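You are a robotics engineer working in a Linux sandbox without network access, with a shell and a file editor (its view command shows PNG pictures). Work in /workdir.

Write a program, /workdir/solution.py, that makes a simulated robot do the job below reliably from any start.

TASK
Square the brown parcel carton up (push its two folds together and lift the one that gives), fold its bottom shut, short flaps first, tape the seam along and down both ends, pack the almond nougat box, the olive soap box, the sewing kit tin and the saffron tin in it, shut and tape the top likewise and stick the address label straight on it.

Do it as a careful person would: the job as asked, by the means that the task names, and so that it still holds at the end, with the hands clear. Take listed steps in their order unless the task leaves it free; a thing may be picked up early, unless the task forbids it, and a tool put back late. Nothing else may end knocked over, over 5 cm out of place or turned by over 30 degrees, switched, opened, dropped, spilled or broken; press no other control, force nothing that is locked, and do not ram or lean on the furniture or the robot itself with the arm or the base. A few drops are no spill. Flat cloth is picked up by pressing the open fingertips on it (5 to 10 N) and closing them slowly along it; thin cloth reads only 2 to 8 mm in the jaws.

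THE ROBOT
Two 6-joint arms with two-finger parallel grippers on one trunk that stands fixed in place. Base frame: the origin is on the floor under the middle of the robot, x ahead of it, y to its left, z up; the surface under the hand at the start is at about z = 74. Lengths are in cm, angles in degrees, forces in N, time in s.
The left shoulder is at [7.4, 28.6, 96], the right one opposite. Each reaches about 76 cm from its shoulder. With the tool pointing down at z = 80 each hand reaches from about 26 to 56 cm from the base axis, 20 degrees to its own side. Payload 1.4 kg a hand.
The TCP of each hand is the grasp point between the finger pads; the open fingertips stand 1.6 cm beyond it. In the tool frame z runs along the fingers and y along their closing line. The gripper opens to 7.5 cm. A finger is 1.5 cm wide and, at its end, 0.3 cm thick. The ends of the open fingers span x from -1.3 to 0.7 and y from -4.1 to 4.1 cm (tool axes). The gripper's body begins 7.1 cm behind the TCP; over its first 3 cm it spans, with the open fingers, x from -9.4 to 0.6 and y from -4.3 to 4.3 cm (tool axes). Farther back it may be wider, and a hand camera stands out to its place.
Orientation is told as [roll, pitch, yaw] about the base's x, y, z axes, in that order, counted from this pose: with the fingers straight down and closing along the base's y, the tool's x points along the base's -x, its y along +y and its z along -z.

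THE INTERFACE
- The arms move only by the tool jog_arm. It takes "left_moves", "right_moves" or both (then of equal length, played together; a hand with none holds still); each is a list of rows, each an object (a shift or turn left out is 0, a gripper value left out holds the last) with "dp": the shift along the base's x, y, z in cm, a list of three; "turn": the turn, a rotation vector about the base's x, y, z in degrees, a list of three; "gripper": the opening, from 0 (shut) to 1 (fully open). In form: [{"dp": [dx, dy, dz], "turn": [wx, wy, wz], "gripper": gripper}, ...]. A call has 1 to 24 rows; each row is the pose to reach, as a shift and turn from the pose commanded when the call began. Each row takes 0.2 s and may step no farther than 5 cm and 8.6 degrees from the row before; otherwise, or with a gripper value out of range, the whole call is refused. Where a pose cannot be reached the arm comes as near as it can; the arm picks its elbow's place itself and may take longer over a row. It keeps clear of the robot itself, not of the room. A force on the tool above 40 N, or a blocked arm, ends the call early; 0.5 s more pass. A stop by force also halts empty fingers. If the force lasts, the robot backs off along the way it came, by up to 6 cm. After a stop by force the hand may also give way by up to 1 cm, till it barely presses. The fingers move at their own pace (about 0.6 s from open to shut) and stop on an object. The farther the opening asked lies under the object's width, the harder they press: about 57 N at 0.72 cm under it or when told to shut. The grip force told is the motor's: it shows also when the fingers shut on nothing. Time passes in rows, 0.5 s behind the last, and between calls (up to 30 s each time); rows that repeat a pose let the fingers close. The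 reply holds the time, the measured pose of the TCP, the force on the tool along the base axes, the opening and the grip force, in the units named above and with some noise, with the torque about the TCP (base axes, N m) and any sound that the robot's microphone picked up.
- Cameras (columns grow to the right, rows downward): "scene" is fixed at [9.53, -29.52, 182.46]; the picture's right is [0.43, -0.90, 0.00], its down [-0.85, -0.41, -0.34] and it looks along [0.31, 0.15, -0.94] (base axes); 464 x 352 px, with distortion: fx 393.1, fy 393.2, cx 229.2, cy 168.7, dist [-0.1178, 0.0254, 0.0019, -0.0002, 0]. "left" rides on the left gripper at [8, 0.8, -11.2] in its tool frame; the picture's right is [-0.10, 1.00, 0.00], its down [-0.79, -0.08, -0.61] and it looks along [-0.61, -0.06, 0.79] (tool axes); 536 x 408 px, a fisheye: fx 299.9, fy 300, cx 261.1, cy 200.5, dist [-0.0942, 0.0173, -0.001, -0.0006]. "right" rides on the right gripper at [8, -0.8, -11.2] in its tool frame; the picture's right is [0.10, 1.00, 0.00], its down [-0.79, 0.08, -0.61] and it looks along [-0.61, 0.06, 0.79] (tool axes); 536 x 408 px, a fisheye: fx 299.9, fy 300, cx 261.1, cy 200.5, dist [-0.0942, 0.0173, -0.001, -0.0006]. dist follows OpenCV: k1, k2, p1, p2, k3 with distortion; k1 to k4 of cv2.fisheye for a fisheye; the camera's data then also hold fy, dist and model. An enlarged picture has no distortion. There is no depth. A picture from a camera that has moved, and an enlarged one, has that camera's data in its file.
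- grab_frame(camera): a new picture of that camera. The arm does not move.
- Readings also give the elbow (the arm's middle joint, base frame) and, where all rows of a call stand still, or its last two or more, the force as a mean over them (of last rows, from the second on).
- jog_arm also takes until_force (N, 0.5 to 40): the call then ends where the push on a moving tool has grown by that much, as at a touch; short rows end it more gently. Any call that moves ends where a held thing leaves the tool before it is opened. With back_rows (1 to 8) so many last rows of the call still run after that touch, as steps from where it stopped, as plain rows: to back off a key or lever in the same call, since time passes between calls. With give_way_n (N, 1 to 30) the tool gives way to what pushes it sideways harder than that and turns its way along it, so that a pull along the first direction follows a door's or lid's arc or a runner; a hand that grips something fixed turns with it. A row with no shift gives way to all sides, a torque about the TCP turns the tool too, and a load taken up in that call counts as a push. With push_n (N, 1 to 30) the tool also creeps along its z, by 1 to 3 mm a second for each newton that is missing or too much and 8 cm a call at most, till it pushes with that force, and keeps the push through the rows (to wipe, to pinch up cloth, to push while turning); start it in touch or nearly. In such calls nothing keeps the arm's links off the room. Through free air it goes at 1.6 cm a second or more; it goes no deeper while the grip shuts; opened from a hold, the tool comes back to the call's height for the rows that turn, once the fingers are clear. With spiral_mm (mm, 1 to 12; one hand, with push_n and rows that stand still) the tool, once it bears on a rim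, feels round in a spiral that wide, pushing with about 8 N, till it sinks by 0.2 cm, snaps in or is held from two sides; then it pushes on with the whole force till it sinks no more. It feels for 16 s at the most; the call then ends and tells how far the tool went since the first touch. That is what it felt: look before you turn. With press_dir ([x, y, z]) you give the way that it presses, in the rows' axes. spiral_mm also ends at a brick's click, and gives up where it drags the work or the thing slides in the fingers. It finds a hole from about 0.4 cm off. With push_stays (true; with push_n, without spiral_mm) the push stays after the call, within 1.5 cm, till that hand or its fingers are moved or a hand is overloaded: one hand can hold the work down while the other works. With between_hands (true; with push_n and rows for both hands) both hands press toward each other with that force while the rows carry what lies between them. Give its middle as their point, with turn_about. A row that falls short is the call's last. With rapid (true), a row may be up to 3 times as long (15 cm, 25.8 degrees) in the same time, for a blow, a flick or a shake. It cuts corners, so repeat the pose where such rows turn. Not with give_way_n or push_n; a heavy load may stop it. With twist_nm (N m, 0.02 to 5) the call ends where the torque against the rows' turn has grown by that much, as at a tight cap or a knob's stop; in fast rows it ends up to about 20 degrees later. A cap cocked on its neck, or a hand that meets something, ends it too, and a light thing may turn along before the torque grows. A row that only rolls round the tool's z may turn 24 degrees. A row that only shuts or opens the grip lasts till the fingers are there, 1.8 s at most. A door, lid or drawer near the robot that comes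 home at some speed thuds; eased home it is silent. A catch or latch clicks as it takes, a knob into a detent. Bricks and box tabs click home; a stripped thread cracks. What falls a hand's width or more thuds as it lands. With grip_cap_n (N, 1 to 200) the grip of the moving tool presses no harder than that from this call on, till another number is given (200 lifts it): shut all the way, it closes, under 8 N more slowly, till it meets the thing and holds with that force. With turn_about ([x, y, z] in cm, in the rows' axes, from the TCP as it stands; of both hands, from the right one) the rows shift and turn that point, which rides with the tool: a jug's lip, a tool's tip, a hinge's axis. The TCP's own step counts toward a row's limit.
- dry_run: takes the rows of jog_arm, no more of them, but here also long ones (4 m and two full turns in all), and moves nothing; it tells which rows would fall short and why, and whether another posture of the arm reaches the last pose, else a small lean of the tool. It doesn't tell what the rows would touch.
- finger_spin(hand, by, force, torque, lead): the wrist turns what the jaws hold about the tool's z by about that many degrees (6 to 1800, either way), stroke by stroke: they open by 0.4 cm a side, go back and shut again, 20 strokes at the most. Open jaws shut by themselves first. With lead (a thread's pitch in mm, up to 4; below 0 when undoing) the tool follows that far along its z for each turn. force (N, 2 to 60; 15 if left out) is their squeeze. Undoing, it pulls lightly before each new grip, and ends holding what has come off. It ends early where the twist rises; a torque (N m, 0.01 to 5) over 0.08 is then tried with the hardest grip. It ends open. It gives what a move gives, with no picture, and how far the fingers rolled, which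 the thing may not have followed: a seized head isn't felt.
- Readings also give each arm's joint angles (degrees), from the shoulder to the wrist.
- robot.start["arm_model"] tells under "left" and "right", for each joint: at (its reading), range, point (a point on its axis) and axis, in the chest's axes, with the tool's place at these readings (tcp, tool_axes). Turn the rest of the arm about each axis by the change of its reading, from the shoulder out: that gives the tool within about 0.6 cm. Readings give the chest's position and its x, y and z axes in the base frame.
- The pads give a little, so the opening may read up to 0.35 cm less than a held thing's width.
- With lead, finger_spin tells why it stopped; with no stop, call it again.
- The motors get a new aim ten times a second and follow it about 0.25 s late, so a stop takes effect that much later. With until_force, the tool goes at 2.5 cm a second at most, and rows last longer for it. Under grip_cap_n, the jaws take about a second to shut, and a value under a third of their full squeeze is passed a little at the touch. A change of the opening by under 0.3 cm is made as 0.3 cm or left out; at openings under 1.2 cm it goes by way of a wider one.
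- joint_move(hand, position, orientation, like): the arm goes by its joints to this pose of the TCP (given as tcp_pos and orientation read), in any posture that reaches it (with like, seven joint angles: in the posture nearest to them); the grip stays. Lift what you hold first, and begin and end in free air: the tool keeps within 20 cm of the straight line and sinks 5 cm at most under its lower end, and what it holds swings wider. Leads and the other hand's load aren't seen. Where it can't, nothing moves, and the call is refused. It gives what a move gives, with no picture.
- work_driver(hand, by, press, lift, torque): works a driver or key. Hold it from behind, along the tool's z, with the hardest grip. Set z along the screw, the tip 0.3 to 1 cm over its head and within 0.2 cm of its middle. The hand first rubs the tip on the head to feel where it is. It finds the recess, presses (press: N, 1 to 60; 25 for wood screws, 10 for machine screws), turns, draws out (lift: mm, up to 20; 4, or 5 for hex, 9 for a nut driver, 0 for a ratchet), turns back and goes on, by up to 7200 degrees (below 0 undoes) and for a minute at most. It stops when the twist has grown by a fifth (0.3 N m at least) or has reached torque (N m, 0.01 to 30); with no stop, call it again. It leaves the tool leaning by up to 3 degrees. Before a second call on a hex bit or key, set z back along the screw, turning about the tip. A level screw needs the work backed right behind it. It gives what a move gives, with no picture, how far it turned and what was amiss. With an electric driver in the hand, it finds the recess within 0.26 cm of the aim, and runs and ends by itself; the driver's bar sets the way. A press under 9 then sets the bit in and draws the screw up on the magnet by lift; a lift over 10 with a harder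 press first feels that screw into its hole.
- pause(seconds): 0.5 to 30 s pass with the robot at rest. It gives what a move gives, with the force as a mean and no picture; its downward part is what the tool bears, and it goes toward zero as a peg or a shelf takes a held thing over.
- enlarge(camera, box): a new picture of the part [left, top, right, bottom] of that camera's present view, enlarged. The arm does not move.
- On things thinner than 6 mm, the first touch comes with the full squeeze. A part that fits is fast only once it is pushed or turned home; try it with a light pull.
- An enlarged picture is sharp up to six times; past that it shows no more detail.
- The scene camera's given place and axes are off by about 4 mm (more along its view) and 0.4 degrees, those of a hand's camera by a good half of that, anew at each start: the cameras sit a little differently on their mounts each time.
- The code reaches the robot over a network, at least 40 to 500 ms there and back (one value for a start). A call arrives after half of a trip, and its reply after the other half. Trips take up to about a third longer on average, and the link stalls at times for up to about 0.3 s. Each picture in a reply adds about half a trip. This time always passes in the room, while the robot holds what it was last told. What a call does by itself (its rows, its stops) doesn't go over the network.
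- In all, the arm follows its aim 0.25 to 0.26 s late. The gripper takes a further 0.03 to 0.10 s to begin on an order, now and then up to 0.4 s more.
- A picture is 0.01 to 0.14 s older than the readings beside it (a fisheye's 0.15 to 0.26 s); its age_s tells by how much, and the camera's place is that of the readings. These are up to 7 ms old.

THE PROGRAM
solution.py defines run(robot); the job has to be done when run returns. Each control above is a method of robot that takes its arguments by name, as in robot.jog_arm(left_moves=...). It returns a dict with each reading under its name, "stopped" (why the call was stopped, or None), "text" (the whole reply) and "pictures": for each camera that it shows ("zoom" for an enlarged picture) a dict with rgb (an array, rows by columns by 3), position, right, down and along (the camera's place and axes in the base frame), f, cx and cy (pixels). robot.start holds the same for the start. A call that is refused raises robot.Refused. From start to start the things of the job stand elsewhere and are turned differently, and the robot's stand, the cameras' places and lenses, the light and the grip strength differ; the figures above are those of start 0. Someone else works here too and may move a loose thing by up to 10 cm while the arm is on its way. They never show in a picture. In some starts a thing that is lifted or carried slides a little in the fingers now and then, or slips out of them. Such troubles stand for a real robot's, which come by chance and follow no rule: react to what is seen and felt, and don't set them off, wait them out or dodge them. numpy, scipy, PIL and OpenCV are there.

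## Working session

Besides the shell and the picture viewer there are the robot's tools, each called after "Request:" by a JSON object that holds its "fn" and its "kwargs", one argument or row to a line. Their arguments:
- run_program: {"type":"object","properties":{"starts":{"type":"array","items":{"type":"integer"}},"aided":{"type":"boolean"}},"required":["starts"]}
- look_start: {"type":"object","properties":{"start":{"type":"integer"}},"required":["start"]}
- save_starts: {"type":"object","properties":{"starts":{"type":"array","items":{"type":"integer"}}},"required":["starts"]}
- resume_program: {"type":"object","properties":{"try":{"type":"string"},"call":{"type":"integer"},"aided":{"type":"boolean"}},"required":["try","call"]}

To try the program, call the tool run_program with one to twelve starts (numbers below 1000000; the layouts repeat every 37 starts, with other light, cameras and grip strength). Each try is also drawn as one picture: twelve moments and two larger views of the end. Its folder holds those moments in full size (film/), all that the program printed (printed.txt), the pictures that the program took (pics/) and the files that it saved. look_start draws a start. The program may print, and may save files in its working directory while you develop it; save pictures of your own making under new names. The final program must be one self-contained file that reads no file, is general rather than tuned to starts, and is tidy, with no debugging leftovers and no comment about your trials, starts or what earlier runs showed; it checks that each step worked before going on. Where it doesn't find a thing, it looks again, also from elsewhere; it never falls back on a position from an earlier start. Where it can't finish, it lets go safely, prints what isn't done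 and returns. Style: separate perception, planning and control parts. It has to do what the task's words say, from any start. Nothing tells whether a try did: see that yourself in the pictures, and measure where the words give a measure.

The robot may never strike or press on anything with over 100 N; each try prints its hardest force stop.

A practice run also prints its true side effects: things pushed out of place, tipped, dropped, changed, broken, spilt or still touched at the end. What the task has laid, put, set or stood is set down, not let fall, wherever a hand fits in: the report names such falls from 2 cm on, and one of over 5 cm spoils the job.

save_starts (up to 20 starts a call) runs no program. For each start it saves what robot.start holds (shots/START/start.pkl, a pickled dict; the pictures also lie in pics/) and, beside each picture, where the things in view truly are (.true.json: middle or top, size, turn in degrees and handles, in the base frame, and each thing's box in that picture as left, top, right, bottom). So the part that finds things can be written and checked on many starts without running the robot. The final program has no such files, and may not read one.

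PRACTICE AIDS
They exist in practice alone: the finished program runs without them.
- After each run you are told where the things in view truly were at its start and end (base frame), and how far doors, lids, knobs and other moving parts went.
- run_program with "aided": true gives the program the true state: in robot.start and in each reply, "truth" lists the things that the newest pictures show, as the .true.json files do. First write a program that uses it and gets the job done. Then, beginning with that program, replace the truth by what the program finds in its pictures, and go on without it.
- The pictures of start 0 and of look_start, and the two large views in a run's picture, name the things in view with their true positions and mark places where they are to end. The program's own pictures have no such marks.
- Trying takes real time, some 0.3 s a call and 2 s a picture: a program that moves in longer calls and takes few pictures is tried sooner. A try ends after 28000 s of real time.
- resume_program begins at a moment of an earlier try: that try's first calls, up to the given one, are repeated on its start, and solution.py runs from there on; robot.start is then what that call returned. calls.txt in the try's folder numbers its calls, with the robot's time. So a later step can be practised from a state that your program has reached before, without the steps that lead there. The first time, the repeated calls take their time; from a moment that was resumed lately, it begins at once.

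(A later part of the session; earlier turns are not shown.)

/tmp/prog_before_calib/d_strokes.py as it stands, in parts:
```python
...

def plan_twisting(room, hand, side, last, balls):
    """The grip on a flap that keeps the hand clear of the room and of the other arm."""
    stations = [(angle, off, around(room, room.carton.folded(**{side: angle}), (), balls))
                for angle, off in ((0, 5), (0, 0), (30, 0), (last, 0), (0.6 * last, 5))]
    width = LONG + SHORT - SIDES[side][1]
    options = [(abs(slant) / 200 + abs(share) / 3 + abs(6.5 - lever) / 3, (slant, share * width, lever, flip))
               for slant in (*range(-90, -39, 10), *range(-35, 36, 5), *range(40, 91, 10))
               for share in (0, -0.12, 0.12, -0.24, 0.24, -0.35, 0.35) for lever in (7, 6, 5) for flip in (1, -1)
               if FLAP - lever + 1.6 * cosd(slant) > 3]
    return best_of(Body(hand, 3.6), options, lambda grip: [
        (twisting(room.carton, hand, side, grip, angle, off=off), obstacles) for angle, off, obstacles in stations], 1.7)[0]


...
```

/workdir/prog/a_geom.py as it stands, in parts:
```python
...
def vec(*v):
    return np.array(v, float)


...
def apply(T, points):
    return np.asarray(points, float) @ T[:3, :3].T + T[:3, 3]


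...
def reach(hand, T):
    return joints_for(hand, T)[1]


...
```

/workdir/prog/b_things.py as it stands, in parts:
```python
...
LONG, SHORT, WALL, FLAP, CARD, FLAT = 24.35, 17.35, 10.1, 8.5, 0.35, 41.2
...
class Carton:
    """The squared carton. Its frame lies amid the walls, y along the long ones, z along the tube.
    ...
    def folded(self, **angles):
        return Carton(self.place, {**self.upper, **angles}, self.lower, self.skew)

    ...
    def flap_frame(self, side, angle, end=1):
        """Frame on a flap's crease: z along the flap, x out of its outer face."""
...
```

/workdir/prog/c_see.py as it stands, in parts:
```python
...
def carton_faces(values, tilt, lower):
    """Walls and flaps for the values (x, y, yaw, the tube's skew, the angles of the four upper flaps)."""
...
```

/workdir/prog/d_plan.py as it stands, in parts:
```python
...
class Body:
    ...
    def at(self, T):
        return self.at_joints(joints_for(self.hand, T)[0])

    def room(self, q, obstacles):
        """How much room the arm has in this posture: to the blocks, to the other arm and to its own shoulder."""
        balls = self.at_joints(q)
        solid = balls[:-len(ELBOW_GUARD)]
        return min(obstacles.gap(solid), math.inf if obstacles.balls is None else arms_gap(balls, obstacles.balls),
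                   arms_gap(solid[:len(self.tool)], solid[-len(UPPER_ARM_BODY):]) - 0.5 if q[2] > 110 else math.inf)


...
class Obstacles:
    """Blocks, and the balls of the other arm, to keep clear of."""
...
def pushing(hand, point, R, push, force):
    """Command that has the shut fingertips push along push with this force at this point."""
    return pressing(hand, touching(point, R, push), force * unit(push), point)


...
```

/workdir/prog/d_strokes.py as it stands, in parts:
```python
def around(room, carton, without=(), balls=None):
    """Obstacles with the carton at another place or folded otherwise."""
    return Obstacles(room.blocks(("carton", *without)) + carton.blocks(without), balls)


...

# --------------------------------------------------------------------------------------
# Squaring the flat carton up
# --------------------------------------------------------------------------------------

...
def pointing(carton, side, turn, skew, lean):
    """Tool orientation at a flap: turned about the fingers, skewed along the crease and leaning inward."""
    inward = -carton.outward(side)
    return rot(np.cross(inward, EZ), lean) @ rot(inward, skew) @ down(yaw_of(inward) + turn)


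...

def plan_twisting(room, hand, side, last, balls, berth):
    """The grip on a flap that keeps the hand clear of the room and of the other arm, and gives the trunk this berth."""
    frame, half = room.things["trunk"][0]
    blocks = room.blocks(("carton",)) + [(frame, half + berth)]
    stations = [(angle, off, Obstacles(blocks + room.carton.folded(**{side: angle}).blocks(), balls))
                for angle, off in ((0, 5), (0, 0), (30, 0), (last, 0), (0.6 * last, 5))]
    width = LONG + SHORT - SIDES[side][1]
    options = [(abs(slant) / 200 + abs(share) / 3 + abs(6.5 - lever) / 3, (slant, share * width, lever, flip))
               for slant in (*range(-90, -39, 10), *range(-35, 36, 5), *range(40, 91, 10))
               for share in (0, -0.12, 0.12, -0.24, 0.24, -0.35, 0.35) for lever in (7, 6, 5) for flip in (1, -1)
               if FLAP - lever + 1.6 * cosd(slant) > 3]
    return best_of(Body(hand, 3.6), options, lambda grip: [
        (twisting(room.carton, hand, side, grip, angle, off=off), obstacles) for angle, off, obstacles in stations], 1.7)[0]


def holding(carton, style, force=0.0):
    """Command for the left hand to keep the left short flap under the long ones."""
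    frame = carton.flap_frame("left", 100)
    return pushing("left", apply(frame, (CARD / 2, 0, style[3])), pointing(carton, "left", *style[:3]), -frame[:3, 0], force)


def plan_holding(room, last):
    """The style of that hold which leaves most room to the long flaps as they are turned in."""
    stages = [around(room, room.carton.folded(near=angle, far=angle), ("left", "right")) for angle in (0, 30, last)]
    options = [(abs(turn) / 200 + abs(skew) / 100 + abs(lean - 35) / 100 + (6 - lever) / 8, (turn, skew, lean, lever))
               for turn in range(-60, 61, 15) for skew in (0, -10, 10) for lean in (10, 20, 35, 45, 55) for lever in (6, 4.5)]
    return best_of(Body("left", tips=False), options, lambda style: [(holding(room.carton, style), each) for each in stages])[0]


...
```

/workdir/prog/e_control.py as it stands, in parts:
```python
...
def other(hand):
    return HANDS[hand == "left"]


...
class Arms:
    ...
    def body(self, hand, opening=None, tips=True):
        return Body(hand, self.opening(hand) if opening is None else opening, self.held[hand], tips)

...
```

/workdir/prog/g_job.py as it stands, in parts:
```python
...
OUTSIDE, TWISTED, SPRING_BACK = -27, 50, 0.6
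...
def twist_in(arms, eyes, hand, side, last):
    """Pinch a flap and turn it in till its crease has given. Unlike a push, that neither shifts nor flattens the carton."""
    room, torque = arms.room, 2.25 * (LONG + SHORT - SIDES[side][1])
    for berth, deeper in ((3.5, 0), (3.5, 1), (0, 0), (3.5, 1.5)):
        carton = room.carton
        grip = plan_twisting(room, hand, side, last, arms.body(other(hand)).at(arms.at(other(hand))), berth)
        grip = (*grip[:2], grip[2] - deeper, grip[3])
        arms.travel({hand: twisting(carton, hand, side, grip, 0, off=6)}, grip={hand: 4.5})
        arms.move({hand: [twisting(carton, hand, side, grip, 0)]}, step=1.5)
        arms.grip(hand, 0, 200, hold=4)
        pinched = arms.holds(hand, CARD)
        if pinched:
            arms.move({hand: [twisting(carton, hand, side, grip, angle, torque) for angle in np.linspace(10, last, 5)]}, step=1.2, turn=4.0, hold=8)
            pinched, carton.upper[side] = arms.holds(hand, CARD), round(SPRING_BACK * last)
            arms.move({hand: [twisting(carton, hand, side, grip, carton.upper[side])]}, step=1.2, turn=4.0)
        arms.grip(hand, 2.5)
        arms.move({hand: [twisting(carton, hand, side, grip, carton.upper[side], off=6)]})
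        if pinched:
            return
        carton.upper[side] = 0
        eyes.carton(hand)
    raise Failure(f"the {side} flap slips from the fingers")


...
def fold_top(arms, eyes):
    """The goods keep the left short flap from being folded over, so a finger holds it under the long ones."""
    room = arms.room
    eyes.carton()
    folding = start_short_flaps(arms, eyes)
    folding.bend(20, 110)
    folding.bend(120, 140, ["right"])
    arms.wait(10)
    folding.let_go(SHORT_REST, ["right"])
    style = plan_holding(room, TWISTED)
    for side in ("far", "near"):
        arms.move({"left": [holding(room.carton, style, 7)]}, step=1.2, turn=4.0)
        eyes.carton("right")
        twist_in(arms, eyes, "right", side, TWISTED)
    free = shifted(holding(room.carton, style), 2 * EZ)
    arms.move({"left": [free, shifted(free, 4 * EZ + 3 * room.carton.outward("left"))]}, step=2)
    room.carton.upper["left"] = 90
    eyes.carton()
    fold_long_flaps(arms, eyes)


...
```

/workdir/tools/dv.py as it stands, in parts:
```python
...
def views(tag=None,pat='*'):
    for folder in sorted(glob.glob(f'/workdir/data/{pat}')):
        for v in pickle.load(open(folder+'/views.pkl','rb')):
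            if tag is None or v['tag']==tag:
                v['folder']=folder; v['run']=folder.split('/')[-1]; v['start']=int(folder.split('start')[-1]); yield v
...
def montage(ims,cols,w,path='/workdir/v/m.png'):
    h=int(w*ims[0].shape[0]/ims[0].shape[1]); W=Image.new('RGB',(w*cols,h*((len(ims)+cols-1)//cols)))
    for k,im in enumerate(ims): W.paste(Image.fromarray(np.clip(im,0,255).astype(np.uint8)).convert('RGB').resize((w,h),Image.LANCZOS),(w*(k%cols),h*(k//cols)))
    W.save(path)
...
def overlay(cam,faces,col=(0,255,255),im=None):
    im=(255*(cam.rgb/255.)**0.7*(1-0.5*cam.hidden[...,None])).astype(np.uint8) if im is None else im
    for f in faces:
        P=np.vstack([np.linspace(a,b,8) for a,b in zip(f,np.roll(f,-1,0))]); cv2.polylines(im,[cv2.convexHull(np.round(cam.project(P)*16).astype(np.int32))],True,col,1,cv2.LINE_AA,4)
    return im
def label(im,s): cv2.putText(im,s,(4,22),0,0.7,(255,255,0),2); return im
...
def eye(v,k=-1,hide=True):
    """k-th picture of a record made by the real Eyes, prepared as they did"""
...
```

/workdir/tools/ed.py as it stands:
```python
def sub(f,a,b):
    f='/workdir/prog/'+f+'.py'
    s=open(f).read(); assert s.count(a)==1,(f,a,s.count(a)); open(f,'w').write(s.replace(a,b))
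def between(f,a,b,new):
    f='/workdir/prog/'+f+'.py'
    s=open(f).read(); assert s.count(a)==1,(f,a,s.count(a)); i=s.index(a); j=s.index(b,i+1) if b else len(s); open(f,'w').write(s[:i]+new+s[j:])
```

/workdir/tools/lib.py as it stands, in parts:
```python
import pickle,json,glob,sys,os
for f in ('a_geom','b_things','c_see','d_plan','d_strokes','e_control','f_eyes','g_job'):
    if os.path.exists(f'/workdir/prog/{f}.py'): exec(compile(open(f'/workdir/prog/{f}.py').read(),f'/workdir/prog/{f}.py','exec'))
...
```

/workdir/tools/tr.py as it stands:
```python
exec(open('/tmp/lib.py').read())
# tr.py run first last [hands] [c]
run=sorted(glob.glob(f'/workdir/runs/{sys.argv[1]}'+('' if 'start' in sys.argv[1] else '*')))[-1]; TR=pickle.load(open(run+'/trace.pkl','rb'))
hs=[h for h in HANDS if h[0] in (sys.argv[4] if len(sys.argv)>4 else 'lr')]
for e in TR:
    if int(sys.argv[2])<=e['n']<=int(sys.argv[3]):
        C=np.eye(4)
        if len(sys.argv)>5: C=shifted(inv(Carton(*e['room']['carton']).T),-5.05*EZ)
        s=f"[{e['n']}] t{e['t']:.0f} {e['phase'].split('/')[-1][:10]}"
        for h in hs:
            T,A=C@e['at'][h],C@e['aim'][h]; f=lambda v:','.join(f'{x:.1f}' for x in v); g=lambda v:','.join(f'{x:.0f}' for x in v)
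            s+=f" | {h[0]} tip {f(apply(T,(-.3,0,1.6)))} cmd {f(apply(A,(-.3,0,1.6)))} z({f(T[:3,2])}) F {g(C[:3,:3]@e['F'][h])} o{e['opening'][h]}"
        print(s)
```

```bash
cd /workdir; export OMP_NUM_THREADS=1 OPENBLAS_NUM_THREADS=1; cat > /tmp/e3.py <<'E'
exec(open('/workdir/tools/ed.py').read())
sub('d_strokes','''def plan_twisting(room, hand, side, last, balls, berth):
    """The grip on a flap that keeps the hand clear of the room and of the other arm, and gives the trunk this berth."""
    frame, half = room.things["trunk"][0]
    blocks = room.blocks(("carton",)) + [(frame, half + berth)]
    stations = [(angle, off, Obstacles(blocks + room.carton.folded(**{side: angle}).blocks(), balls))
''','''def plan_twisting(room, hand, side, last, balls):
    """The grip on a flap that keeps the hand clear of the room and of the other arm."""
    stations = [(angle, off, around(room, room.carton.folded(**{side: angle}), (), balls))
''')
sub('g_job','''    for berth, deeper in ((3.5, 0), (3.5, 1), (0, 0), (3.5, 1.5)):
        carton = room.carton
        grip = plan_twisting(room, hand, side, last, arms.body(other(hand)).at(arms.at(other(hand))), berth)
''','''    for deeper in (0, 1, 0, 1.5):
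        carton = room.carton
        grip = plan_twisting(room, hand, side, last, arms.body(other(hand)).at(arms.at(other(hand))))
''')
between('d_strokes','def holding(carton, style','\n\n# ------','''def holding(carton, force=0.0):
    """Command for the left hand to keep the left short flap under the long ones: upright, so that they pass beside it."""
    frame = carton.flap_frame("left", 100)
    commands = [pushing("left", apply(frame, (CARD / 2, 0, 6)), pointing(carton, "left", 0, 0, lean), -frame[:3, 0], force)
                for lean in (10, 5, 0, -5)]
    return max(commands, key=lambda T: min(reach("left", T), 5))
''')
sub('g_job','''    style = plan_holding(room, TWISTED)
''','')
sub('g_job','holding(room.carton, style, 7)','holding(room.carton, 7)')
sub('g_job','holding(room.carton, style), 2','holding(room.carton), 2')
E
python3 /tmp/e3.py; sed -n '/^def holding/,/^UPRIGHT/p' prog/d_strokes.py; sed -n 92,196p prog/g_job.py; sed -n 124,186p prog/d_strokes.py; sed -n '/== 4/,$p' runs/148_start13/log.txt | cut -c1-230;  python3 tools/tr.py 148_start13 205 222 | cut -c1-260
```

```text
def holding(carton, force=0.0):
    """Command for the left hand to keep the left short flap under the long ones: upright, so that they pass beside it."""
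    frame = carton.flap_frame("left", 100)
    commands = [pushing("left", apply(frame, (CARD / 2, 0, 6)), pointing(carton, "left", 0, 0, lean), -frame[:3, 0], force)
                for lean in (10, 5, 0, -5)]
    return max(commands, key=lambda T: min(reach("left", T), 5))


# --------------------------------------------------------------------------------------
# Taping. The tape runs along the carton's -y: up the first wall, over the top, down the last wall
# --------------------------------------------------------------------------------------

UPRIGHT_GRIP = pose((-9.6, -1.3, 0.2), rot(EY, -6))
# --------------------------------------------------------------------------------------

def carry(arms, place):
    """Pinch the far flap, raise the carton by it if it lies, and stand it at this place."""
    room, lying = arms.room, arms.room.carton.place[3] < 45
    cartons = glide(room.carton, place, 10 if lying else 5)
    before, *way, after = plan_carry(room, cartons)
    lifted = [arms.bearing("right", shifted(T, 0.8 * EZ), [(1.2 * EZ, carton.T[:3, 3])]) for T, carton in zip(way, cartons)]
    arms.travel({"right": before}, grip={"right": 6.0})
    arms.move({"right": way[:1]}, step=1.5)
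    if lying:
        arms.grip("right", 0, 4, hold=6)
        if arms.opening("right") < 0.15:
            arms.grip("right", 6.0)
            arms.move({"right": [before]})
            return
        arms.move({"right": lifted[1:4]}, step=1.2, turn=4.0)
    arms.grip("right", 0, 35, hold=5)
    arms.move({"right": lifted[3 * lying:]}, step=2.0, turn=4.0)
    arms.move({"right": [shifted(way[-1], -0.3 * EZ)]}, step=0.6)
    room.carton = cartons[-1]
    arms.grip("right", 3.5)
    arms.move({"right": [after]})


def stand_at(arms, eyes, place, leeway=1.0):
    for attempt in range(4):
        astray = arms.room.carton.place - place
        if max(np.hypot(*astray[:2]), abs(astray[2]) / 2) < leeway + 0.5 * attempt and astray[3] == 0:
            return
        carry(arms, place - (attempt > 0) * 0.5 * np.clip(astray, -3, 3) * (1, 1, 1, 0))
        eyes.carton()
    if arms.room.carton.place[3] < 45:
        raise Failure("the carton does not stand up")


def swing_over(arms, aside):
    """Lift the carton between two fingertips, this far off its middle, so that it swings over; set it down on its side."""
    room, first = arms.room, arms.room.carton
    last = Carton(first.place * (1, 1, 0.5, 0) + (4, 0, 0, 0), 0, 90)
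    last = last.moved(free_place(room, last, 2.5))
    start, end = apply(first.T, (-aside, 0, 0.2)), apply(last.T, (aside, 0, -0.2))
    aloft = vec(*end[:2], TABLE + 21)
    hold = plan_end_holds(room, [(start, first), (aloft, last), (end, last)])
    arms.travel(hold(start, first.yaw, 0, 3), grip=dict.fromkeys(HANDS, 0))
    arms.move(together([hold(start, first.yaw, force) for force in (0, 7, 15)] + [hold(start + 1.5 * EZ, first.yaw, 15)]),
              step=1.0, turn=3, grip_cap_n=200)
    if abs(arms.span() - LONG) > 2:
        arms.move(together([hold(start, first.yaw, 0), hold(start, first.yaw, 0, 4)]), step=1.2, turn=3)
    else:
        arms.move(together([hold(aloft + 0.7 * (start - aloft) * (1, 1, 0), first.yaw, 15), hold(aloft, last.yaw, 15)]), step=1.2, hold=3)
        arms.move(together([hold(end + 3 * EZ, last.yaw, 15), hold(end, last.yaw, 15)]), step=1.0)
        arms.move(together([hold(end, last.yaw, 0), hold(end, last.yaw, 0, 3)]), step=1.2, turn=3)
        room.carton = last


def lay_down(arms, eyes):
    for aside in (5.0, 4.5, 5.5, 5.0):
        swing_over(arms, aside)
        if not eyes.bottom_up(eyes.carton()) and arms.room.carton.lower:
            return
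        settle(arms, eyes, 1.5)
    raise Failure("the carton does not swing over")


def slide(arms, eyes, place):
    """Slide the carton, once it is stiff, to this place between two fingertips."""
    room = arms.room
    stations = [(apply(carton.T, (0, 0, 1.5)), carton) for carton in glide(room.carton, place, 5)]
    hold, way = plan_end_holds(room, stations[::2]), [(middle, carton.yaw) for middle, carton in stations]
    arms.travel(hold(*way[0], 0, 3), grip=dict.fromkeys(HANDS, 0))
    arms.move(together([hold(*way[0], 0)] + [hold(*station, 9) for station in way]), step=1.2, turn=3, hold=2, grip_cap_n=200)
    arms.move(together([hold(*way[-1], 0), hold(*way[-1], 0, 3)]), step=1.2, turn=3)
    room.carton = room.carton.moved(place)
    eyes.carton()


def settle(arms, eyes, leeway):
    """Slide the carton back to the work spot if it has strayed and has less room where it is."""
    room = arms.room
    spot, spares = work_spot(room, room.carton.lower), Workplace(room, room.carton.lower).spares
    for attempt in range(2):
        astray = room.carton.place - spot
        cramped = min(spares(room.carton.place)) < min(*spares(spot), 1.0) - leeway / 2
        if max(np.hypot(*astray[:2]), abs(astray[2]) / 2.5) < (1 + attempt / 2) * leeway * (1 if cramped else 2.5):
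            return
        slide(arms, eyes, spot)


def turn_parcel(arms, eyes):
    """Slide the parcel round till its seam runs across."""
    room = arms.room
    for attempt in range(2):
        if abs(room.carton.yaw) > 12:
            slide(arms, eyes, free_place(room, room.carton.moved(room.carton.place * (1, 1, 0, 1)), 4) + (0, 0, 5, 0))


# --------------------------------------------------------------------------------------
# Folding
# --------------------------------------------------------------------------------------

SHORT_FLAPS, LONG_FLAPS = dict(left="left", right="right"), dict(left="near", right="far")
OUTSIDE, TWISTED, SPRING_BACK = -27, 50, 0.6
SHORT_REST, LONG_REST = 95, 53  # the angles to which folded flaps spring back

# --------------------------------------------------------------------------------------

def glide(carton, place, count):
    """The carton on its way to another place, always just on the table."""
    return [carton.moved(between) for between in np.linspace(carton.place, place, count)]


def flap_hold(carton, slant, along, flip, tip=0.0, off=0.0):
    """TCP pose at the far upper flap; the hand may slant along the flap and tip outward from it."""
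    R = rot(EY, tip) @ tool_axes(-cosd(slant) * EZ - sind(slant) * EY, flip * EX)
    return carton.flap_frame("far", 0) @ pose((0, along, FLAP - 2.3 - max(tip, 0) / 30 + off), R)


def plan_carry(room, cartons):
    """The hand that holds the far flap, and its poses before, at and after these placings of the carton."""
    obstacles = [around(room, carton) for carton in cartons]
    tilts = [carton.place[3] for carton in cartons]

    def poses(grip, first, last):
        tips = [max(first + tilts[0] - tilt, 0) + last * max(tilt / 30 - 2, 0) for tilt in tilts]
        return ([flap_hold(cartons[0], *grip, tips[0], 6.5)] + [flap_hold(c, *grip, tip) for c, tip in zip(cartons, tips)]
                + [flap_hold(cartons[-1], *grip, last, 6.0)])

    options = [(abs(slant) / 150 + abs(along) / 12 + first / 150 - last / 40, ((slant, along, flip), first, last))
               for slant in range(-60, 61, 10) for along in (0, 3, -3) for flip in (1, -1)
               for first in ((12, 24, 36) if tilts[0] < 45 else (0,)) for last in (0, -12)]
    choice, _ = best_of(Body("right", 6.0), options,
                        lambda choice: list(zip(poses(*choice), [obstacles[0], *obstacles, obstacles[-1]])), 1.4)
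    return poses(*choice)


def end_hold(hand, R, middle, yaw, force, out=0.0):
    """Command that sets the shut fingertips on an end wall. The hand turns half as far as the carton."""
    inward = MIRROR[hand] * heading(yaw + 90)
    point = middle - inward * (LONG / 2 + 0.1 + out)
    return pressing(hand, touching(point, rot(EZ, yaw / 2) @ R, inward), force * inward + 0.04 * force * EZ, point)


def plan_end_holds(room, stations):
    """A function for both hands' commands that hold the carton by its ends at these (middle, carton) stations."""
    obstacles = [around(room, carton) for _, carton in stations]
    axes = {hand: best_of(Body(hand, tips=False), tool_options(0, 10, MIRROR[hand] * 55), lambda R: [
        (end_hold(hand, R, middle, carton.yaw, 0, out), each)
        for (middle, carton), each in zip(stations, obstacles) for out in (0, 3)], 1.2)[0] for hand in HANDS}
    return lambda *station: {hand: end_hold(hand, axes[hand], *station) for hand in HANDS}


def outline(carton):
    """Balls along the edges of the carton's walls and flaps."""
    return np.vstack([placed(T, np.array([(0, a * half[1], b * half[2], 0) for a in np.linspace(-1, 1, 7) for b in (-1, 1)]))
                      for T, half in carton.blocks()])


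def free_place(room, carton, room_wanted):
    """The place near this carton's that leaves it this much room on the table."""
    obstacles, balls = Obstacles(room.blocks(("table", "carton"))), outline(carton)

    def rating(shift):
        overhang = max(room.near_edge + 9 - carton.place[0] - shift[0], 0)
        return min(obstacles.gap(balls + vec(*shift, 0, 0)), room_wanted) - overhang - np.hypot(*shift) / 5

    return carton.place + vec(*max(itertools.product(range(-6, 7), repeat=2), key=rating), 0, 0)

== 4 turn the carton over [210] t602
  [218] carton turn_over [42.6, 4.7, -46.6, 0.0] moved [-2.4, -0.4, -24.0] err [-0.1, -0.1, -1.2] corner 90/88.2 tilt 0 dz -0.0 {'far': 1, 'left': 0, 'right': 0, 'near': 1} {'far': 90}
  [218] bottom_up () False
  SHORT 220 carry/travel right row 12 (row 12: the arm would meet the other arm; short by 2.2 cm and 3.0 degrees)
  SHORT 221 carry/travel right row 1 (row 1: the arm would meet the other arm; short by 2.5 cm and 2.0 degrees)
  SHORT 222 carry/travel right row 1 (row 1: the arm would meet the other arm; short by 2.6 cm and 2.0 degrees)
FAILED 222 Failure('an arm cannot get to where it is needed') travel:1781 < carry:2177 < stand_at:2199 < turn_over:2665 < run:2967
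[205] t594 travel | l tip 54.6,20.6,98.6 cmd 54.9,20.6,98.5 z(0.2,-0.6,-0.7) F -3,-0,-2 o7.49 | r tip 29.1,-7.0,99.7 cmd 29.0,-6.8,99.5 z(0.4,0.4,-0.8) F 1,-1,1 o7.49
[209] t602 travel | l tip 25.2,28.9,106.8 cmd 25.1,29.0,106.8 z(0.5,-0.0,-0.9) F 1,0,1 o7.49 | r tip 18.7,-51.1,104.6 cmd 18.6,-50.9,104.8 z(0.3,-0.4,-0.9) F 2,-0,-0 o7.49
[212] t610 travel | l tip 49.3,19.5,87.9 cmd 49.3,19.5,87.7 z(0.1,-0.9,-0.4) F -0,-1,2 o0.0 | r tip 25.6,-2.1,87.5 cmd 25.7,-2.0,87.5 z(0.3,0.8,-0.6) F -1,0,1 o0.0
[213] t614 swing_over | l tip 46.9,16.9,89.0 cmd 43.1,13.9,90.9 z(0.0,-0.9,-0.4) F 10,8,-2 o0.0 | r tip 27.9,0.4,89.5 cmd 33.6,2.2,95.7 z(0.3,0.8,-0.5) F -8,-8,0 o0.0
[214] t618 swing_over | l tip 47.1,12.0,96.7 cmd 47.1,12.1,97.0 z(0.1,-0.9,-0.3) F 2,1,-0 o0.0 | r tip 40.7,-3.5,97.8 cmd 40.8,-3.6,97.8 z(0.1,0.9,-0.5) F -2,0,0 o0.0
[215] t621 swing_over | l tip 47.0,11.9,91.6 cmd 46.8,12.1,89.5 z(0.1,-1.0,-0.3) F -1,-1,4 o0.0 | r tip 41.3,-3.4,91.4 cmd 41.2,-3.5,91.0 z(0.1,0.9,-0.4) F -0,-0,2 o0.0
[216] t623 swing_over | l tip 52.4,18.7,91.0 cmd 52.0,19.4,87.8 z(0.2,-0.9,-0.3) F -1,-2,5 o0.0 | r tip 38.4,-9.1,87.5 cmd 38.4,-9.2,87.6 z(0.1,0.8,-0.6) F -1,1,0 o0.0
[217] t628 travel | l tip 25.3,29.0,107.0 cmd 25.1,29.0,106.8 z(0.5,-0.0,-0.9) F 0,2,1 o0.0 | r tip 18.7,-50.6,104.8 cmd 18.6,-50.9,104.8 z(0.3,-0.4,-0.9) F 0,-2,2 o0.0
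[220] t646 travel | l tip 25.2,29.0,106.9 cmd 25.1,29.0,106.8 z(0.5,-0.0,-0.9) F -0,0,0 o0.0 | r tip 32.4,13.7,95.7 cmd 32.4,13.7,95.7 z(1.0,-0.2,-0.1) F 0,-4,6 o5.94
[221] t646 travel | l tip 25.2,29.0,106.9 cmd 25.1,29.0,106.8 z(0.5,-0.0,-0.9) F 0,1,1 o0.0 | r tip 32.2,13.9,95.7 cmd 32.2,13.9,95.7 z(1.0,-0.2,-0.1) F 1,-4,6 o5.92
[222] t647 travel | l tip 25.2,29.0,106.9 cmd 25.1,29.0,106.8 z(0.5,-0.0,-0.9) F 1,-0,1 o0.0 | r tip 32.2,13.9,95.7 cmd 32.2,13.9,95.7 z(1.0,-0.2,-0.1) F 1,-3,7 o5.92
```

```bash
cd /workdir; export OMP_NUM_THREADS=1 OPENBLAS_NUM_THREADS=1; sed -n '/== 2/,$p' runs/148_start20/log.txt | cut -c1-250; sed -n '/def carton(/,/def bottom_up/p' prog/f_eyes.py; sed -n '/^def fit_carton/,/^def /p' prog/c_see.py; grep -n "^def \|^class " prog/c_see.py
```

```text
== 2 fold the bottom shut [79] t197
  [91] carton fold_bottom [42.1, 5.5, -45.9, 90.0] moved [0.1, 0.5, 0.1] err [-0.6, -0.4, 1.1] corner 84/88.8 tilt 90 dz -0.0 {'near': 1, 'left': 0, 'right': 0, 'far': 1} 
  [100] carton fold_bottom [43.1, 6.3, -46.5, 90.0] moved [1.0, 0.8, -0.6] err [0.9, 1.2, 3.0] corner 86/85.2 tilt 90 dz -0.0 {'near': 1, 'left': 0, 'right': 21, 'far': -1} 
  [109] carton fold_bottom [43.8, 6.6, -47.2, 90.0] moved [0.7, 0.3, -0.6] err [0.4, 0.9, 2.1] corner 92/86.3 tilt 90 dz -0.0 {'near': 0, 'left': 21, 'right': 21, 'far': -1} 
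  [121] carton fold_bottom [42.2, 4.8, -48.6, 90.0] moved [-1.6, -1.8, -1.4] err [-1.2, -0.9, 1.9] corner 88/87.7 tilt 90 dz -0.0 {'near': 0, 'left': 102, 'right': 102, 'far': -1} 
  [121] flaps_stay (('left', 'right'), 95) True
  [130] carton fold_bottom [42.1, 5.2, -48.5, 90.0] moved [-0.1, 0.4, 0.0] err [-1.2, -0.8, 1.4] corner 88/87.8 tilt 90 dz -0.0 {'near': 0, 'left': 94, 'right': 96, 'far': 25} 
  [141] carton fold_bottom [36.2, -2.6, -79.2, 90.0] moved [-5.9, -7.8, -30.8] err [-7.0, -9.1, -29.6] corner 42/87.8 tilt 90 dz -0.1 {'near': 24, 'left': 94, 'right': 96, 'far': 25} 
  [153] carton settle [44.6, 10.2, -92.5, 90.0] moved [2.6, 5.2, -46.5] err [1.5, -2.2, -61.6] corner 64/90.4 tilt 90 dz -0.0 {'near': 53, 'left': 94, 'right': 96, 'far': 16} 
  [166] carton settle [38.0, -6.0, -92.9, 90.0] moved [-4.0, -11.0, -46.9] err [-8.4, -4.4, 65.9] corner 72/91.6 tilt 0 dz 0.0 {'right': 92, 'far': 44} 
  [176] carton fold_long_flaps [40.5, -4.0, -169.1, 90.0] moved [2.5, 2.0, -76.2] err [-5.9, -2.1, -10.3] corner 93/92.1 tilt 1 dz 0.0 {'right': 92, 'far': 44} 
  [176] flaps_stay (('near', 'far'), 53) True
  route lacks right schedule/route 3.7 3
  SHORT 178 slide/travel left  row 20 (row 20: the arm would meet the other arm; short by 0.3 cm and 0.0 degrees)
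  SHORT 179 slide/travel left  row 1 (row 1: the arm would meet the other arm; short by 3.3 cm and 3.0 degrees)
  SHORT 180 slide/travel left  row 1 (row 1: the arm would meet the other arm; short by 3.1 cm and 3.0 degrees)
FAILED 180 Failure('an arm cannot get to where it is needed') travel:1781 < slide:2239 < settle:2255 < fold_long_flaps:2325 < fold_bottom:2379 < run:2967
    def carton(self, *hands, loose=(), close=False):
        """Park the hands (both, if none is named) and find the carton, first from afar unless a close look is asked for.

        The angles of loose flaps are taken as seen. Where the carton stands out poorly, two pictures have to agree."""
        self.arms.park(*hands)
        old, places = self.room.carton, []
        for attempt in range(2 * close, 4):
            camera = (self.zoom(outline(old)[:, :3], (14, 60)[attempt]) if attempt < 2 else
                      self.look_at("right", old.T[:3, 3], 38, (65, 45)[attempt - 2]))
            found, share, contrast = find_carton(camera, old, loose)
            agrees = any(np.less(apart(found.T, T), (1.0, 4)).all() for T in places)
            if share > 0.4 and contrast > (0.35 if agrees else 0.55):
                self.room.carton = Carton(found.place, {**old.upper, **{side: found.upper[side] for side in loose}}, old.lower, found.skew)
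                self.arms.park(*hands)
                return camera
            places.append(found.T)
        raise Failure("the carton is not to be seen as it should be")

    def flaps_stay(self, sides, usual):
        """Whether these flaps stay folded in about as far as creased ones usually do. If not, a close look decides."""
        for close in (False, True):
            self.room.carton.upper.update(dict.fromkeys(sides, usual))
            self.carton(loose=sides, close=close)
            upper = self.room.carton.upper
            upper.update({side: usual for side in sides if upper[side] > usual - 17})
            if all(upper[side] == usual for side in sides):
                return True
        return False

    def bottom_up(self, camera):
7:class Camera:
72:def tint(rgb):
84:def grey_of(camera):
96:class Plan:
171:def climb(score, values, steps, rounds):
187:def home_in(score, spreads, rounds=16, count=90):
198:def locate(plan, shape, values, turns, evidence, cost):
209:def plan_around(camera, parts, z, cell, spare=3.0):
223:def rectangle(width, length, z=0.0):
227:def box_faces(width, length, height):
232:def prism(outline, low, high):
236:def disc(middle, radius):
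254:def thing_evidence(plan, name):
266:def seek_thing(camera, name, near, reach, cost=0.0):
277:def fit_thing(camera, name, near, focus=None):
293:def lightness(camera, name, T):
302:def spot_thing(camera, name, near, reach, cost=0.0, doubt=0.0):
312:def find_clutter(camera, known):
322:def steepest(plan, axis, width):
332:def find_bounds(camera, beside):
351:def outline_marks(camera, flat, reach):
375:def misses(marks, camera):
382:def best_fit(errors, spreads, values):
392:def nudge(values):
396:def calibrate_scene(camera, flat):
406:def anchored(hand, values):
412:def calibrate_arms(views, flat):
443:def carton_faces(values, tilt, lower):
455:def card_evidence(plan):
461:def find_carton(camera, carton, loose=()):
490:def tape_on(camera, frame, length, pieces):
513:def find_gun(camera, tool, grip, spreads, height=None):
536:def find_held_label(camera, near):
```

```bash
cd /workdir; export OMP_NUM_THREADS=1 OPENBLAS_NUM_THREADS=1; sed -n 70,222p prog/c_see.py; sed -n 440,490p prog/c_see.py; cat > /tmp/v20.py <<'E'
exec(open('/workdir/tools/dv.py').read())
ims=[]
for v in views('carton','148_start20'):
    if v['n'] in (91,100,121,130,141):
        print(v['n'],v['pics'])
        for k in range(len(v['pics'])) if v['n']==141 else [-1]:
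            cam=eye(v,k); c=Carton(*v['room']['carton'])
            im=overlay(cam,carton_faces(vec(*c.place[:3],c.skew,*c.upper.values()),90,0)) if 0 else overlay(cam,[])
            ims.append(label(im,f"{v['n']} {k}"))
montage(ims,4,480)
E
python3 /tmp/v20.py
```

```text
def tint(rgb):
    """Log ratios of red and of blue to green: the same in light and shade."""
    logs = np.log(np.asarray(rgb, np.float32) + 4)
    return logs[..., ::2] - logs[..., 1:2]


# Tints, counted from that of grey
PALETTE = dict(table=[(-0.18, -0.10)], grey=[(0, 0)], card=[(0.20, -0.30)], orange=[(0.38, -0.70)],
               red=[(0.72, -0.07), (0.4, 0.0)], yellow=[(0.10, -0.85), (0.02, -0.42)], green=[(-0.44, -0.48)],
               blue=[(-0.42, 0.42), (-0.22, 0.24)])


def grey_of(camera):
    """The tint that grey has in this camera, from the commonest greenish tint where the table is."""
    height, width = camera.rgb.shape[:2]
    pixels = np.stack(np.meshgrid(np.arange(0, width, 2), np.arange(0, height, 2)), -1)
    x, y, _ = np.moveaxis(camera.on_plane(pixels, TABLE), -1, 0)
    rgb = cv2.blur(camera.rgb, (3, 3))[::2, ::2]
    tints = tint(rgb)[(rgb[..., 1] > 35) & (x > 22) & (x < 70) & (y > -70) & (y < 50)]
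    counts, *edges = np.histogram2d(*tints[tints.sum(axis=1) < -0.16].T, bins=60, range=[(-0.9, 0.3), (-0.8, 0.4)])
    peak = np.unravel_index(np.argmax(ndimage.gaussian_filter(counts, 1.5)), counts.shape)
    return vec(edges[0][peak[0]], edges[1][peak[1]]) + 0.01 - PALETTE["table"][0]


class Plan:
    """A picture redrawn as a map of a plane, and read as colours and edges. Hidden parts count for nothing.

    The map reaches so far to each side of the frame's origin; its rows run along x, its columns along y."""

    def __init__(self, camera, frame, half, cell):
        self.into, self.cell, self.low = inv(frame), cell, -np.broadcast_to(half, 2)
        self.eye = camera.T[:3, 3]
        grid = np.meshgrid(*(np.arange(low, -low, cell) for low in self.low), [0], indexing="ij")
        self.points = apply(frame, np.concatenate(grid, -1))
        uv = camera.project(self.points).astype(np.float32)
        pixels = np.linalg.norm(np.diff(camera.project(apply(frame, cell * np.array([EX, 0 * EX, EY]))), axis=0), axis=1).min()
        source = cv2.GaussianBlur(camera.rgb.astype(np.float32), (0, 0), np.clip(0.4 * pixels, 0.6, 3))
        rgb = cv2.remap(source, uv, None, cv2.INTER_LINEAR, borderMode=cv2.BORDER_REPLICATE)
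        self.seen = cv2.remap(1 - camera.hidden, uv, None, cv2.INTER_NEAREST) > 0
        self.light = rgb.mean(axis=-1)
        self.tints = tints = tint(rgb) - camera.grey
        self.sure = (self.seen * np.clip((self.light - 8) / 18, 0, 1)).astype(np.float32)
        nearness = np.float32([-40 * np.min([((tints - shade) ** 2).sum(axis=-1) for shade in shades], axis=0)
                               for shades in PALETTE.values()])
        shares = np.exp(nearness - nearness.max(axis=0))
        self.colours = dict(zip(PALETTE, shares / shares.sum(axis=0)))
        layers = np.dstack([np.log(self.light + 12), tints * self.sure[..., None]])
        self.edges = [((np.tanh(np.linalg.norm(np.diff(layers, axis=axis), axis=-1) / 0.07) - 0.35) * seen).astype(np.float32)
                      for axis, seen in enumerate((self.seen[1:], self.seen[:, 1:]))]

    def evidence(self, **worth):
        """For each cell, how well it suits a thing to which colours are worth so much; others are worth -1."""
        return self.sure * sum(worth.get(name, -1.0) * share for name, share in self.colours.items())

    def cells(self, points):
        eye = apply(self.into, self.eye)
        rays = apply(self.into, points) - eye
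        return (eye[:2] + rays[..., :2] / np.maximum(-rays[..., 2:] / eye[2], 0.05) - self.low) / self.cell

    def draw(self, parts, layers=0):
        """A map of the numbers, from 1 on, of these convex parts. Within a layer, nearer and higher ones lie on top."""
        drawn, middles = np.zeros(self.light.shape, np.uint8), parts.mean(axis=1)
        corners = np.round(16 * self.cells(parts)[..., ::-1]).astype(np.int32)
        for k in np.argsort(100 * layers + (self.into[2, 2] > 0.999) * middles[:, 2] - np.linalg.norm(middles - self.eye, axis=1)):
            cv2.fillConvexPoly(drawn, cv2.convexHull(corners[k]), int(k) + 1, shift=4)
        return drawn

    def score(self, parts, evidence, sharpness, layers=0):
        """The evidence (square cm) that these parts cover, and so much more for each cm of edge that they meet."""
        drawn = self.draw(parts, layers)
        area = sum(cv2.sumElems(cv2.copyTo(each, (drawn == k + 1 if len(evidence) > 1 else drawn > 0).view(np.uint8)))[0]
                   for k, each in enumerate(evidence)) * self.cell ** 2
        borders = (drawn[1:] != drawn[:-1], drawn[:, 1:] != drawn[:, :-1]) if sharpness else ()
        return area + sharpness * self.cell * sum(float(edges[border].sum()) for edges, border in zip(self.edges, borders))

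    def best_shift(self, parts, evidence, cost):
        """The shift of these parts that best sets evidence off from its surroundings, at this cost a cm, and its score."""
        inside, rim = (self.draw(parts) > 0).astype(np.uint8), max(2, round(1.2 / self.cell))
        around = cv2.dilate(inside, np.ones((3, 3)), iterations=rim)
        left, top, width, height = cv2.boundingRect(around)
        if not width:
            return np.zeros(2), -np.inf
        stamp = (1.6 * inside - 0.6 * around)[top:top + height, left:left + width] * self.cell ** 2
        scores = cv2.filter2D(evidence - 0.5 * ~self.seen + 0.5, -1, stamp, anchor=(width // 2, height // 2),
                              borderType=cv2.BORDER_CONSTANT)
        shifts = (self.points - self.points[top + height // 2, left + width // 2])[..., :2]
        scores = scores - cost * np.linalg.norm(shifts, axis=-1)
        best = np.unravel_index(np.argmax(scores), scores.shape)
        return shifts[best], scores[best]

    def match(self, parts, evidence, layers=0, first=None):
        """How much of these parts, or of the first few, is in sight, and how well that much stands out (1: fully)."""
        drawn = self.draw(parts, layers)
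        inside = ((drawn > 0) & (drawn <= (first or len(parts)))).astype(np.uint8)
        rim = cv2.dilate(inside, np.ones((3, 3)), iterations=round(1.2 / self.cell)) - inside
        inner, outer = (np.vdot(evidence, mask) / max(np.vdot(self.sure, mask), 1) for mask in (inside, rim))
        return np.vdot(self.sure, inside) / max(inside.sum(), 1), (inner - outer) / 2


def climb(score, values, steps, rounds):
    """The values near these that score best. The steps, tried singly and in pairs, are halved in each round."""
    values, best = vec(*values), score(vec(*values))
    single = [move for move in np.diag(vec(*steps)) if move.any()]
    pairs = [a + sign * b for a, b in itertools.combinations(single[:4], 2) for sign in (1, -1)]
    for scale in 0.5 ** np.arange(rounds):
        for sweep in range(8):
            before = best
            for move, sign in itertools.product(single + pairs, (scale, -scale)):
                while (trial := score(values + sign * move)) > best:
                    values, best = values + sign * move, trial
            if best == before:
                break
    return values


def home_in(score, spreads, rounds=16, count=90):
    """The values that score best, found by drawing ever closer swarms of them, at first this widely around zero."""
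    dice, middle, root = np.random.default_rng(0), np.zeros(len(spreads)), np.diag(spreads)
    for _ in range(rounds):
        swarm = middle + dice.standard_normal((count, len(middle))) @ root.T
        best = swarm[np.argsort([-score(values) for values in swarm])[:count // 6]]
        root = np.linalg.cholesky(0.35 * root @ root.T + 0.65 * (best - middle).T @ (best - middle) / len(best))
        middle = best.mean(axis=0)
    return middle


def locate(plan, shape, values, turns, evidence, cost):
    """The values (x, y, yaw, ...) anywhere on a level map at which a shape stands out best."""
    found = []
    for turn in turns:
        turned = values + np.eye(len(values))[2] * turn
        shift, score = plan.best_shift(shape(turned), evidence, cost)
        turned[:2] += shift
        found.append((score - cost * abs(turn) / 8, turned))
    return max(found, key=lambda each: each[0])[1]


def plan_around(camera, parts, z, cell, spare=3.0):
    """A level map at height z that just holds these parts."""
    points = camera.T[:3, 3] + (rays := parts.reshape(-1, 3) - camera.T[:3, 3]) * (z - camera.T[2, 3]) / np.minimum(rays[:, 2:], -1)
    low, high = points[:, :2].min(axis=0), points[:, :2].max(axis=0)
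    return Plan(camera, pose((*(low + high) / 2, z)), np.minimum((high - low) / 2 + spare, 45), cell)


# --------------------------------------------------------------------------------------
# Things on the table
# --------------------------------------------------------------------------------------

CORNERS = np.array([(-1.0, -1), (-1, 1), (1, 1), (1, -1)])


# The carton
# --------------------------------------------------------------------------------------

def carton_faces(values, tilt, lower):
    """Walls and flaps for the values (x, y, yaw, the tube's skew, the angles of the four upper flaps)."""
    faces = []
    for (out, across), angle in zip(SIDES.values(), values[4:]):
        crease = out * across / 2 + np.outer((-1, 1), (-out[1], out[0], 0)) * (LONG + SHORT - across) / 2
        top, bottom = (crease + end * (WALL / 2 + CARD * abs(out[0])) * EZ for end in (1, -1))
        tip, foot = top + FLAP * (EZ * cosd(angle) - out * sind(angle)), bottom - FLAP * (EZ * cosd(lower) + out * sind(lower))
        faces += [(*top, *tip), (*top, *bottom), (*bottom, *foot)] if lower else [(*top, *tip), (*top, *foot)]
    shear = np.array([(cosd(values[3]), -sind(values[3]), 0), (0, 1, 0), (0, 0, 1)])
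    return apply(Carton((*values[:3], tilt), 0, lower).T, np.array(faces) @ shear)


def card_evidence(plan):
    """The curtain behind the table is brown too, but less yellow than card."""
    pale = np.clip((plan.tints[..., 1] + 0.235) / 0.06, 0, 1)
    return (plan.evidence(**CARD_COLOURS) - 1.6 * pale * plan.sure * plan.colours["card"]).astype(np.float32)


def find_carton(camera, carton, loose=()):
    """The carton as this camera shows it, the share of it in sight, and how well that stands out.

    The loose flaps may stand at any angle, the others near the angles that they are thought to have."""
    tilt, z = carton.place[3], carton.T[2, 3]
    expected = vec(*carton.place[:3], 0, *carton.upper.values())
    costs = vec(0, 0, 0, 0.4, *(0.1 if side in loose else 0.3 for side in SIDES))

    def shape(values):
        return carton_faces(values, tilt, carton.lower)

    def scoring(plan, sharpness):
        evidence = [card_evidence(plan)]
        return lambda values: plan.score(shape(values), evidence, sharpness) - costs @ np.abs(values - expected)

    plan = Plan(camera, pose(carton.T[:3, 3]), 45, 0.8)
    values = locate(plan, shape, expected, range(-84, 85, 7), card_evidence(plan), 3.0)
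    skewing = 0.0 if carton.lower else 2.0
    values = climb(scoring(plan, 0), values, (1, 1, 3, 2 * skewing, 0, 0, 0, 0), 2)
    plan = plan_around(camera, shape(values), z, 0.2, 5)
    score = scoring(plan, 0.7)
    values = climb(score, values, (0.5, 0.5, 1.5, skewing, 6, 6, 6, 6), 2)
    for k in (4 + list(SIDES).index(side) for side in loose):
        values = max((np.r_[values[:k], angle, values[k + 1:]] for angle in (values[k], *range(-8, 111, 4))), key=score)
    values = climb(score, values, (0.4, 0.4, 1.2, skewing, 4, 4, 4, 4), 3)
    found = Carton((*values[:3], tilt), dict(zip(SIDES, np.round(values[4:]).astype(int))), carton.lower, values[3])
    return found, *plan.match(shape(values), card_evidence(plan))


def tape_on(camera, frame, length, pieces):
91 [(91, 'zoom')]
100 [(100, 'zoom')]
121 [(121, 'zoom')]
130 [(130, 'zoom')]
141 [(140, 'zoom'), (141, 'zoom')]
```

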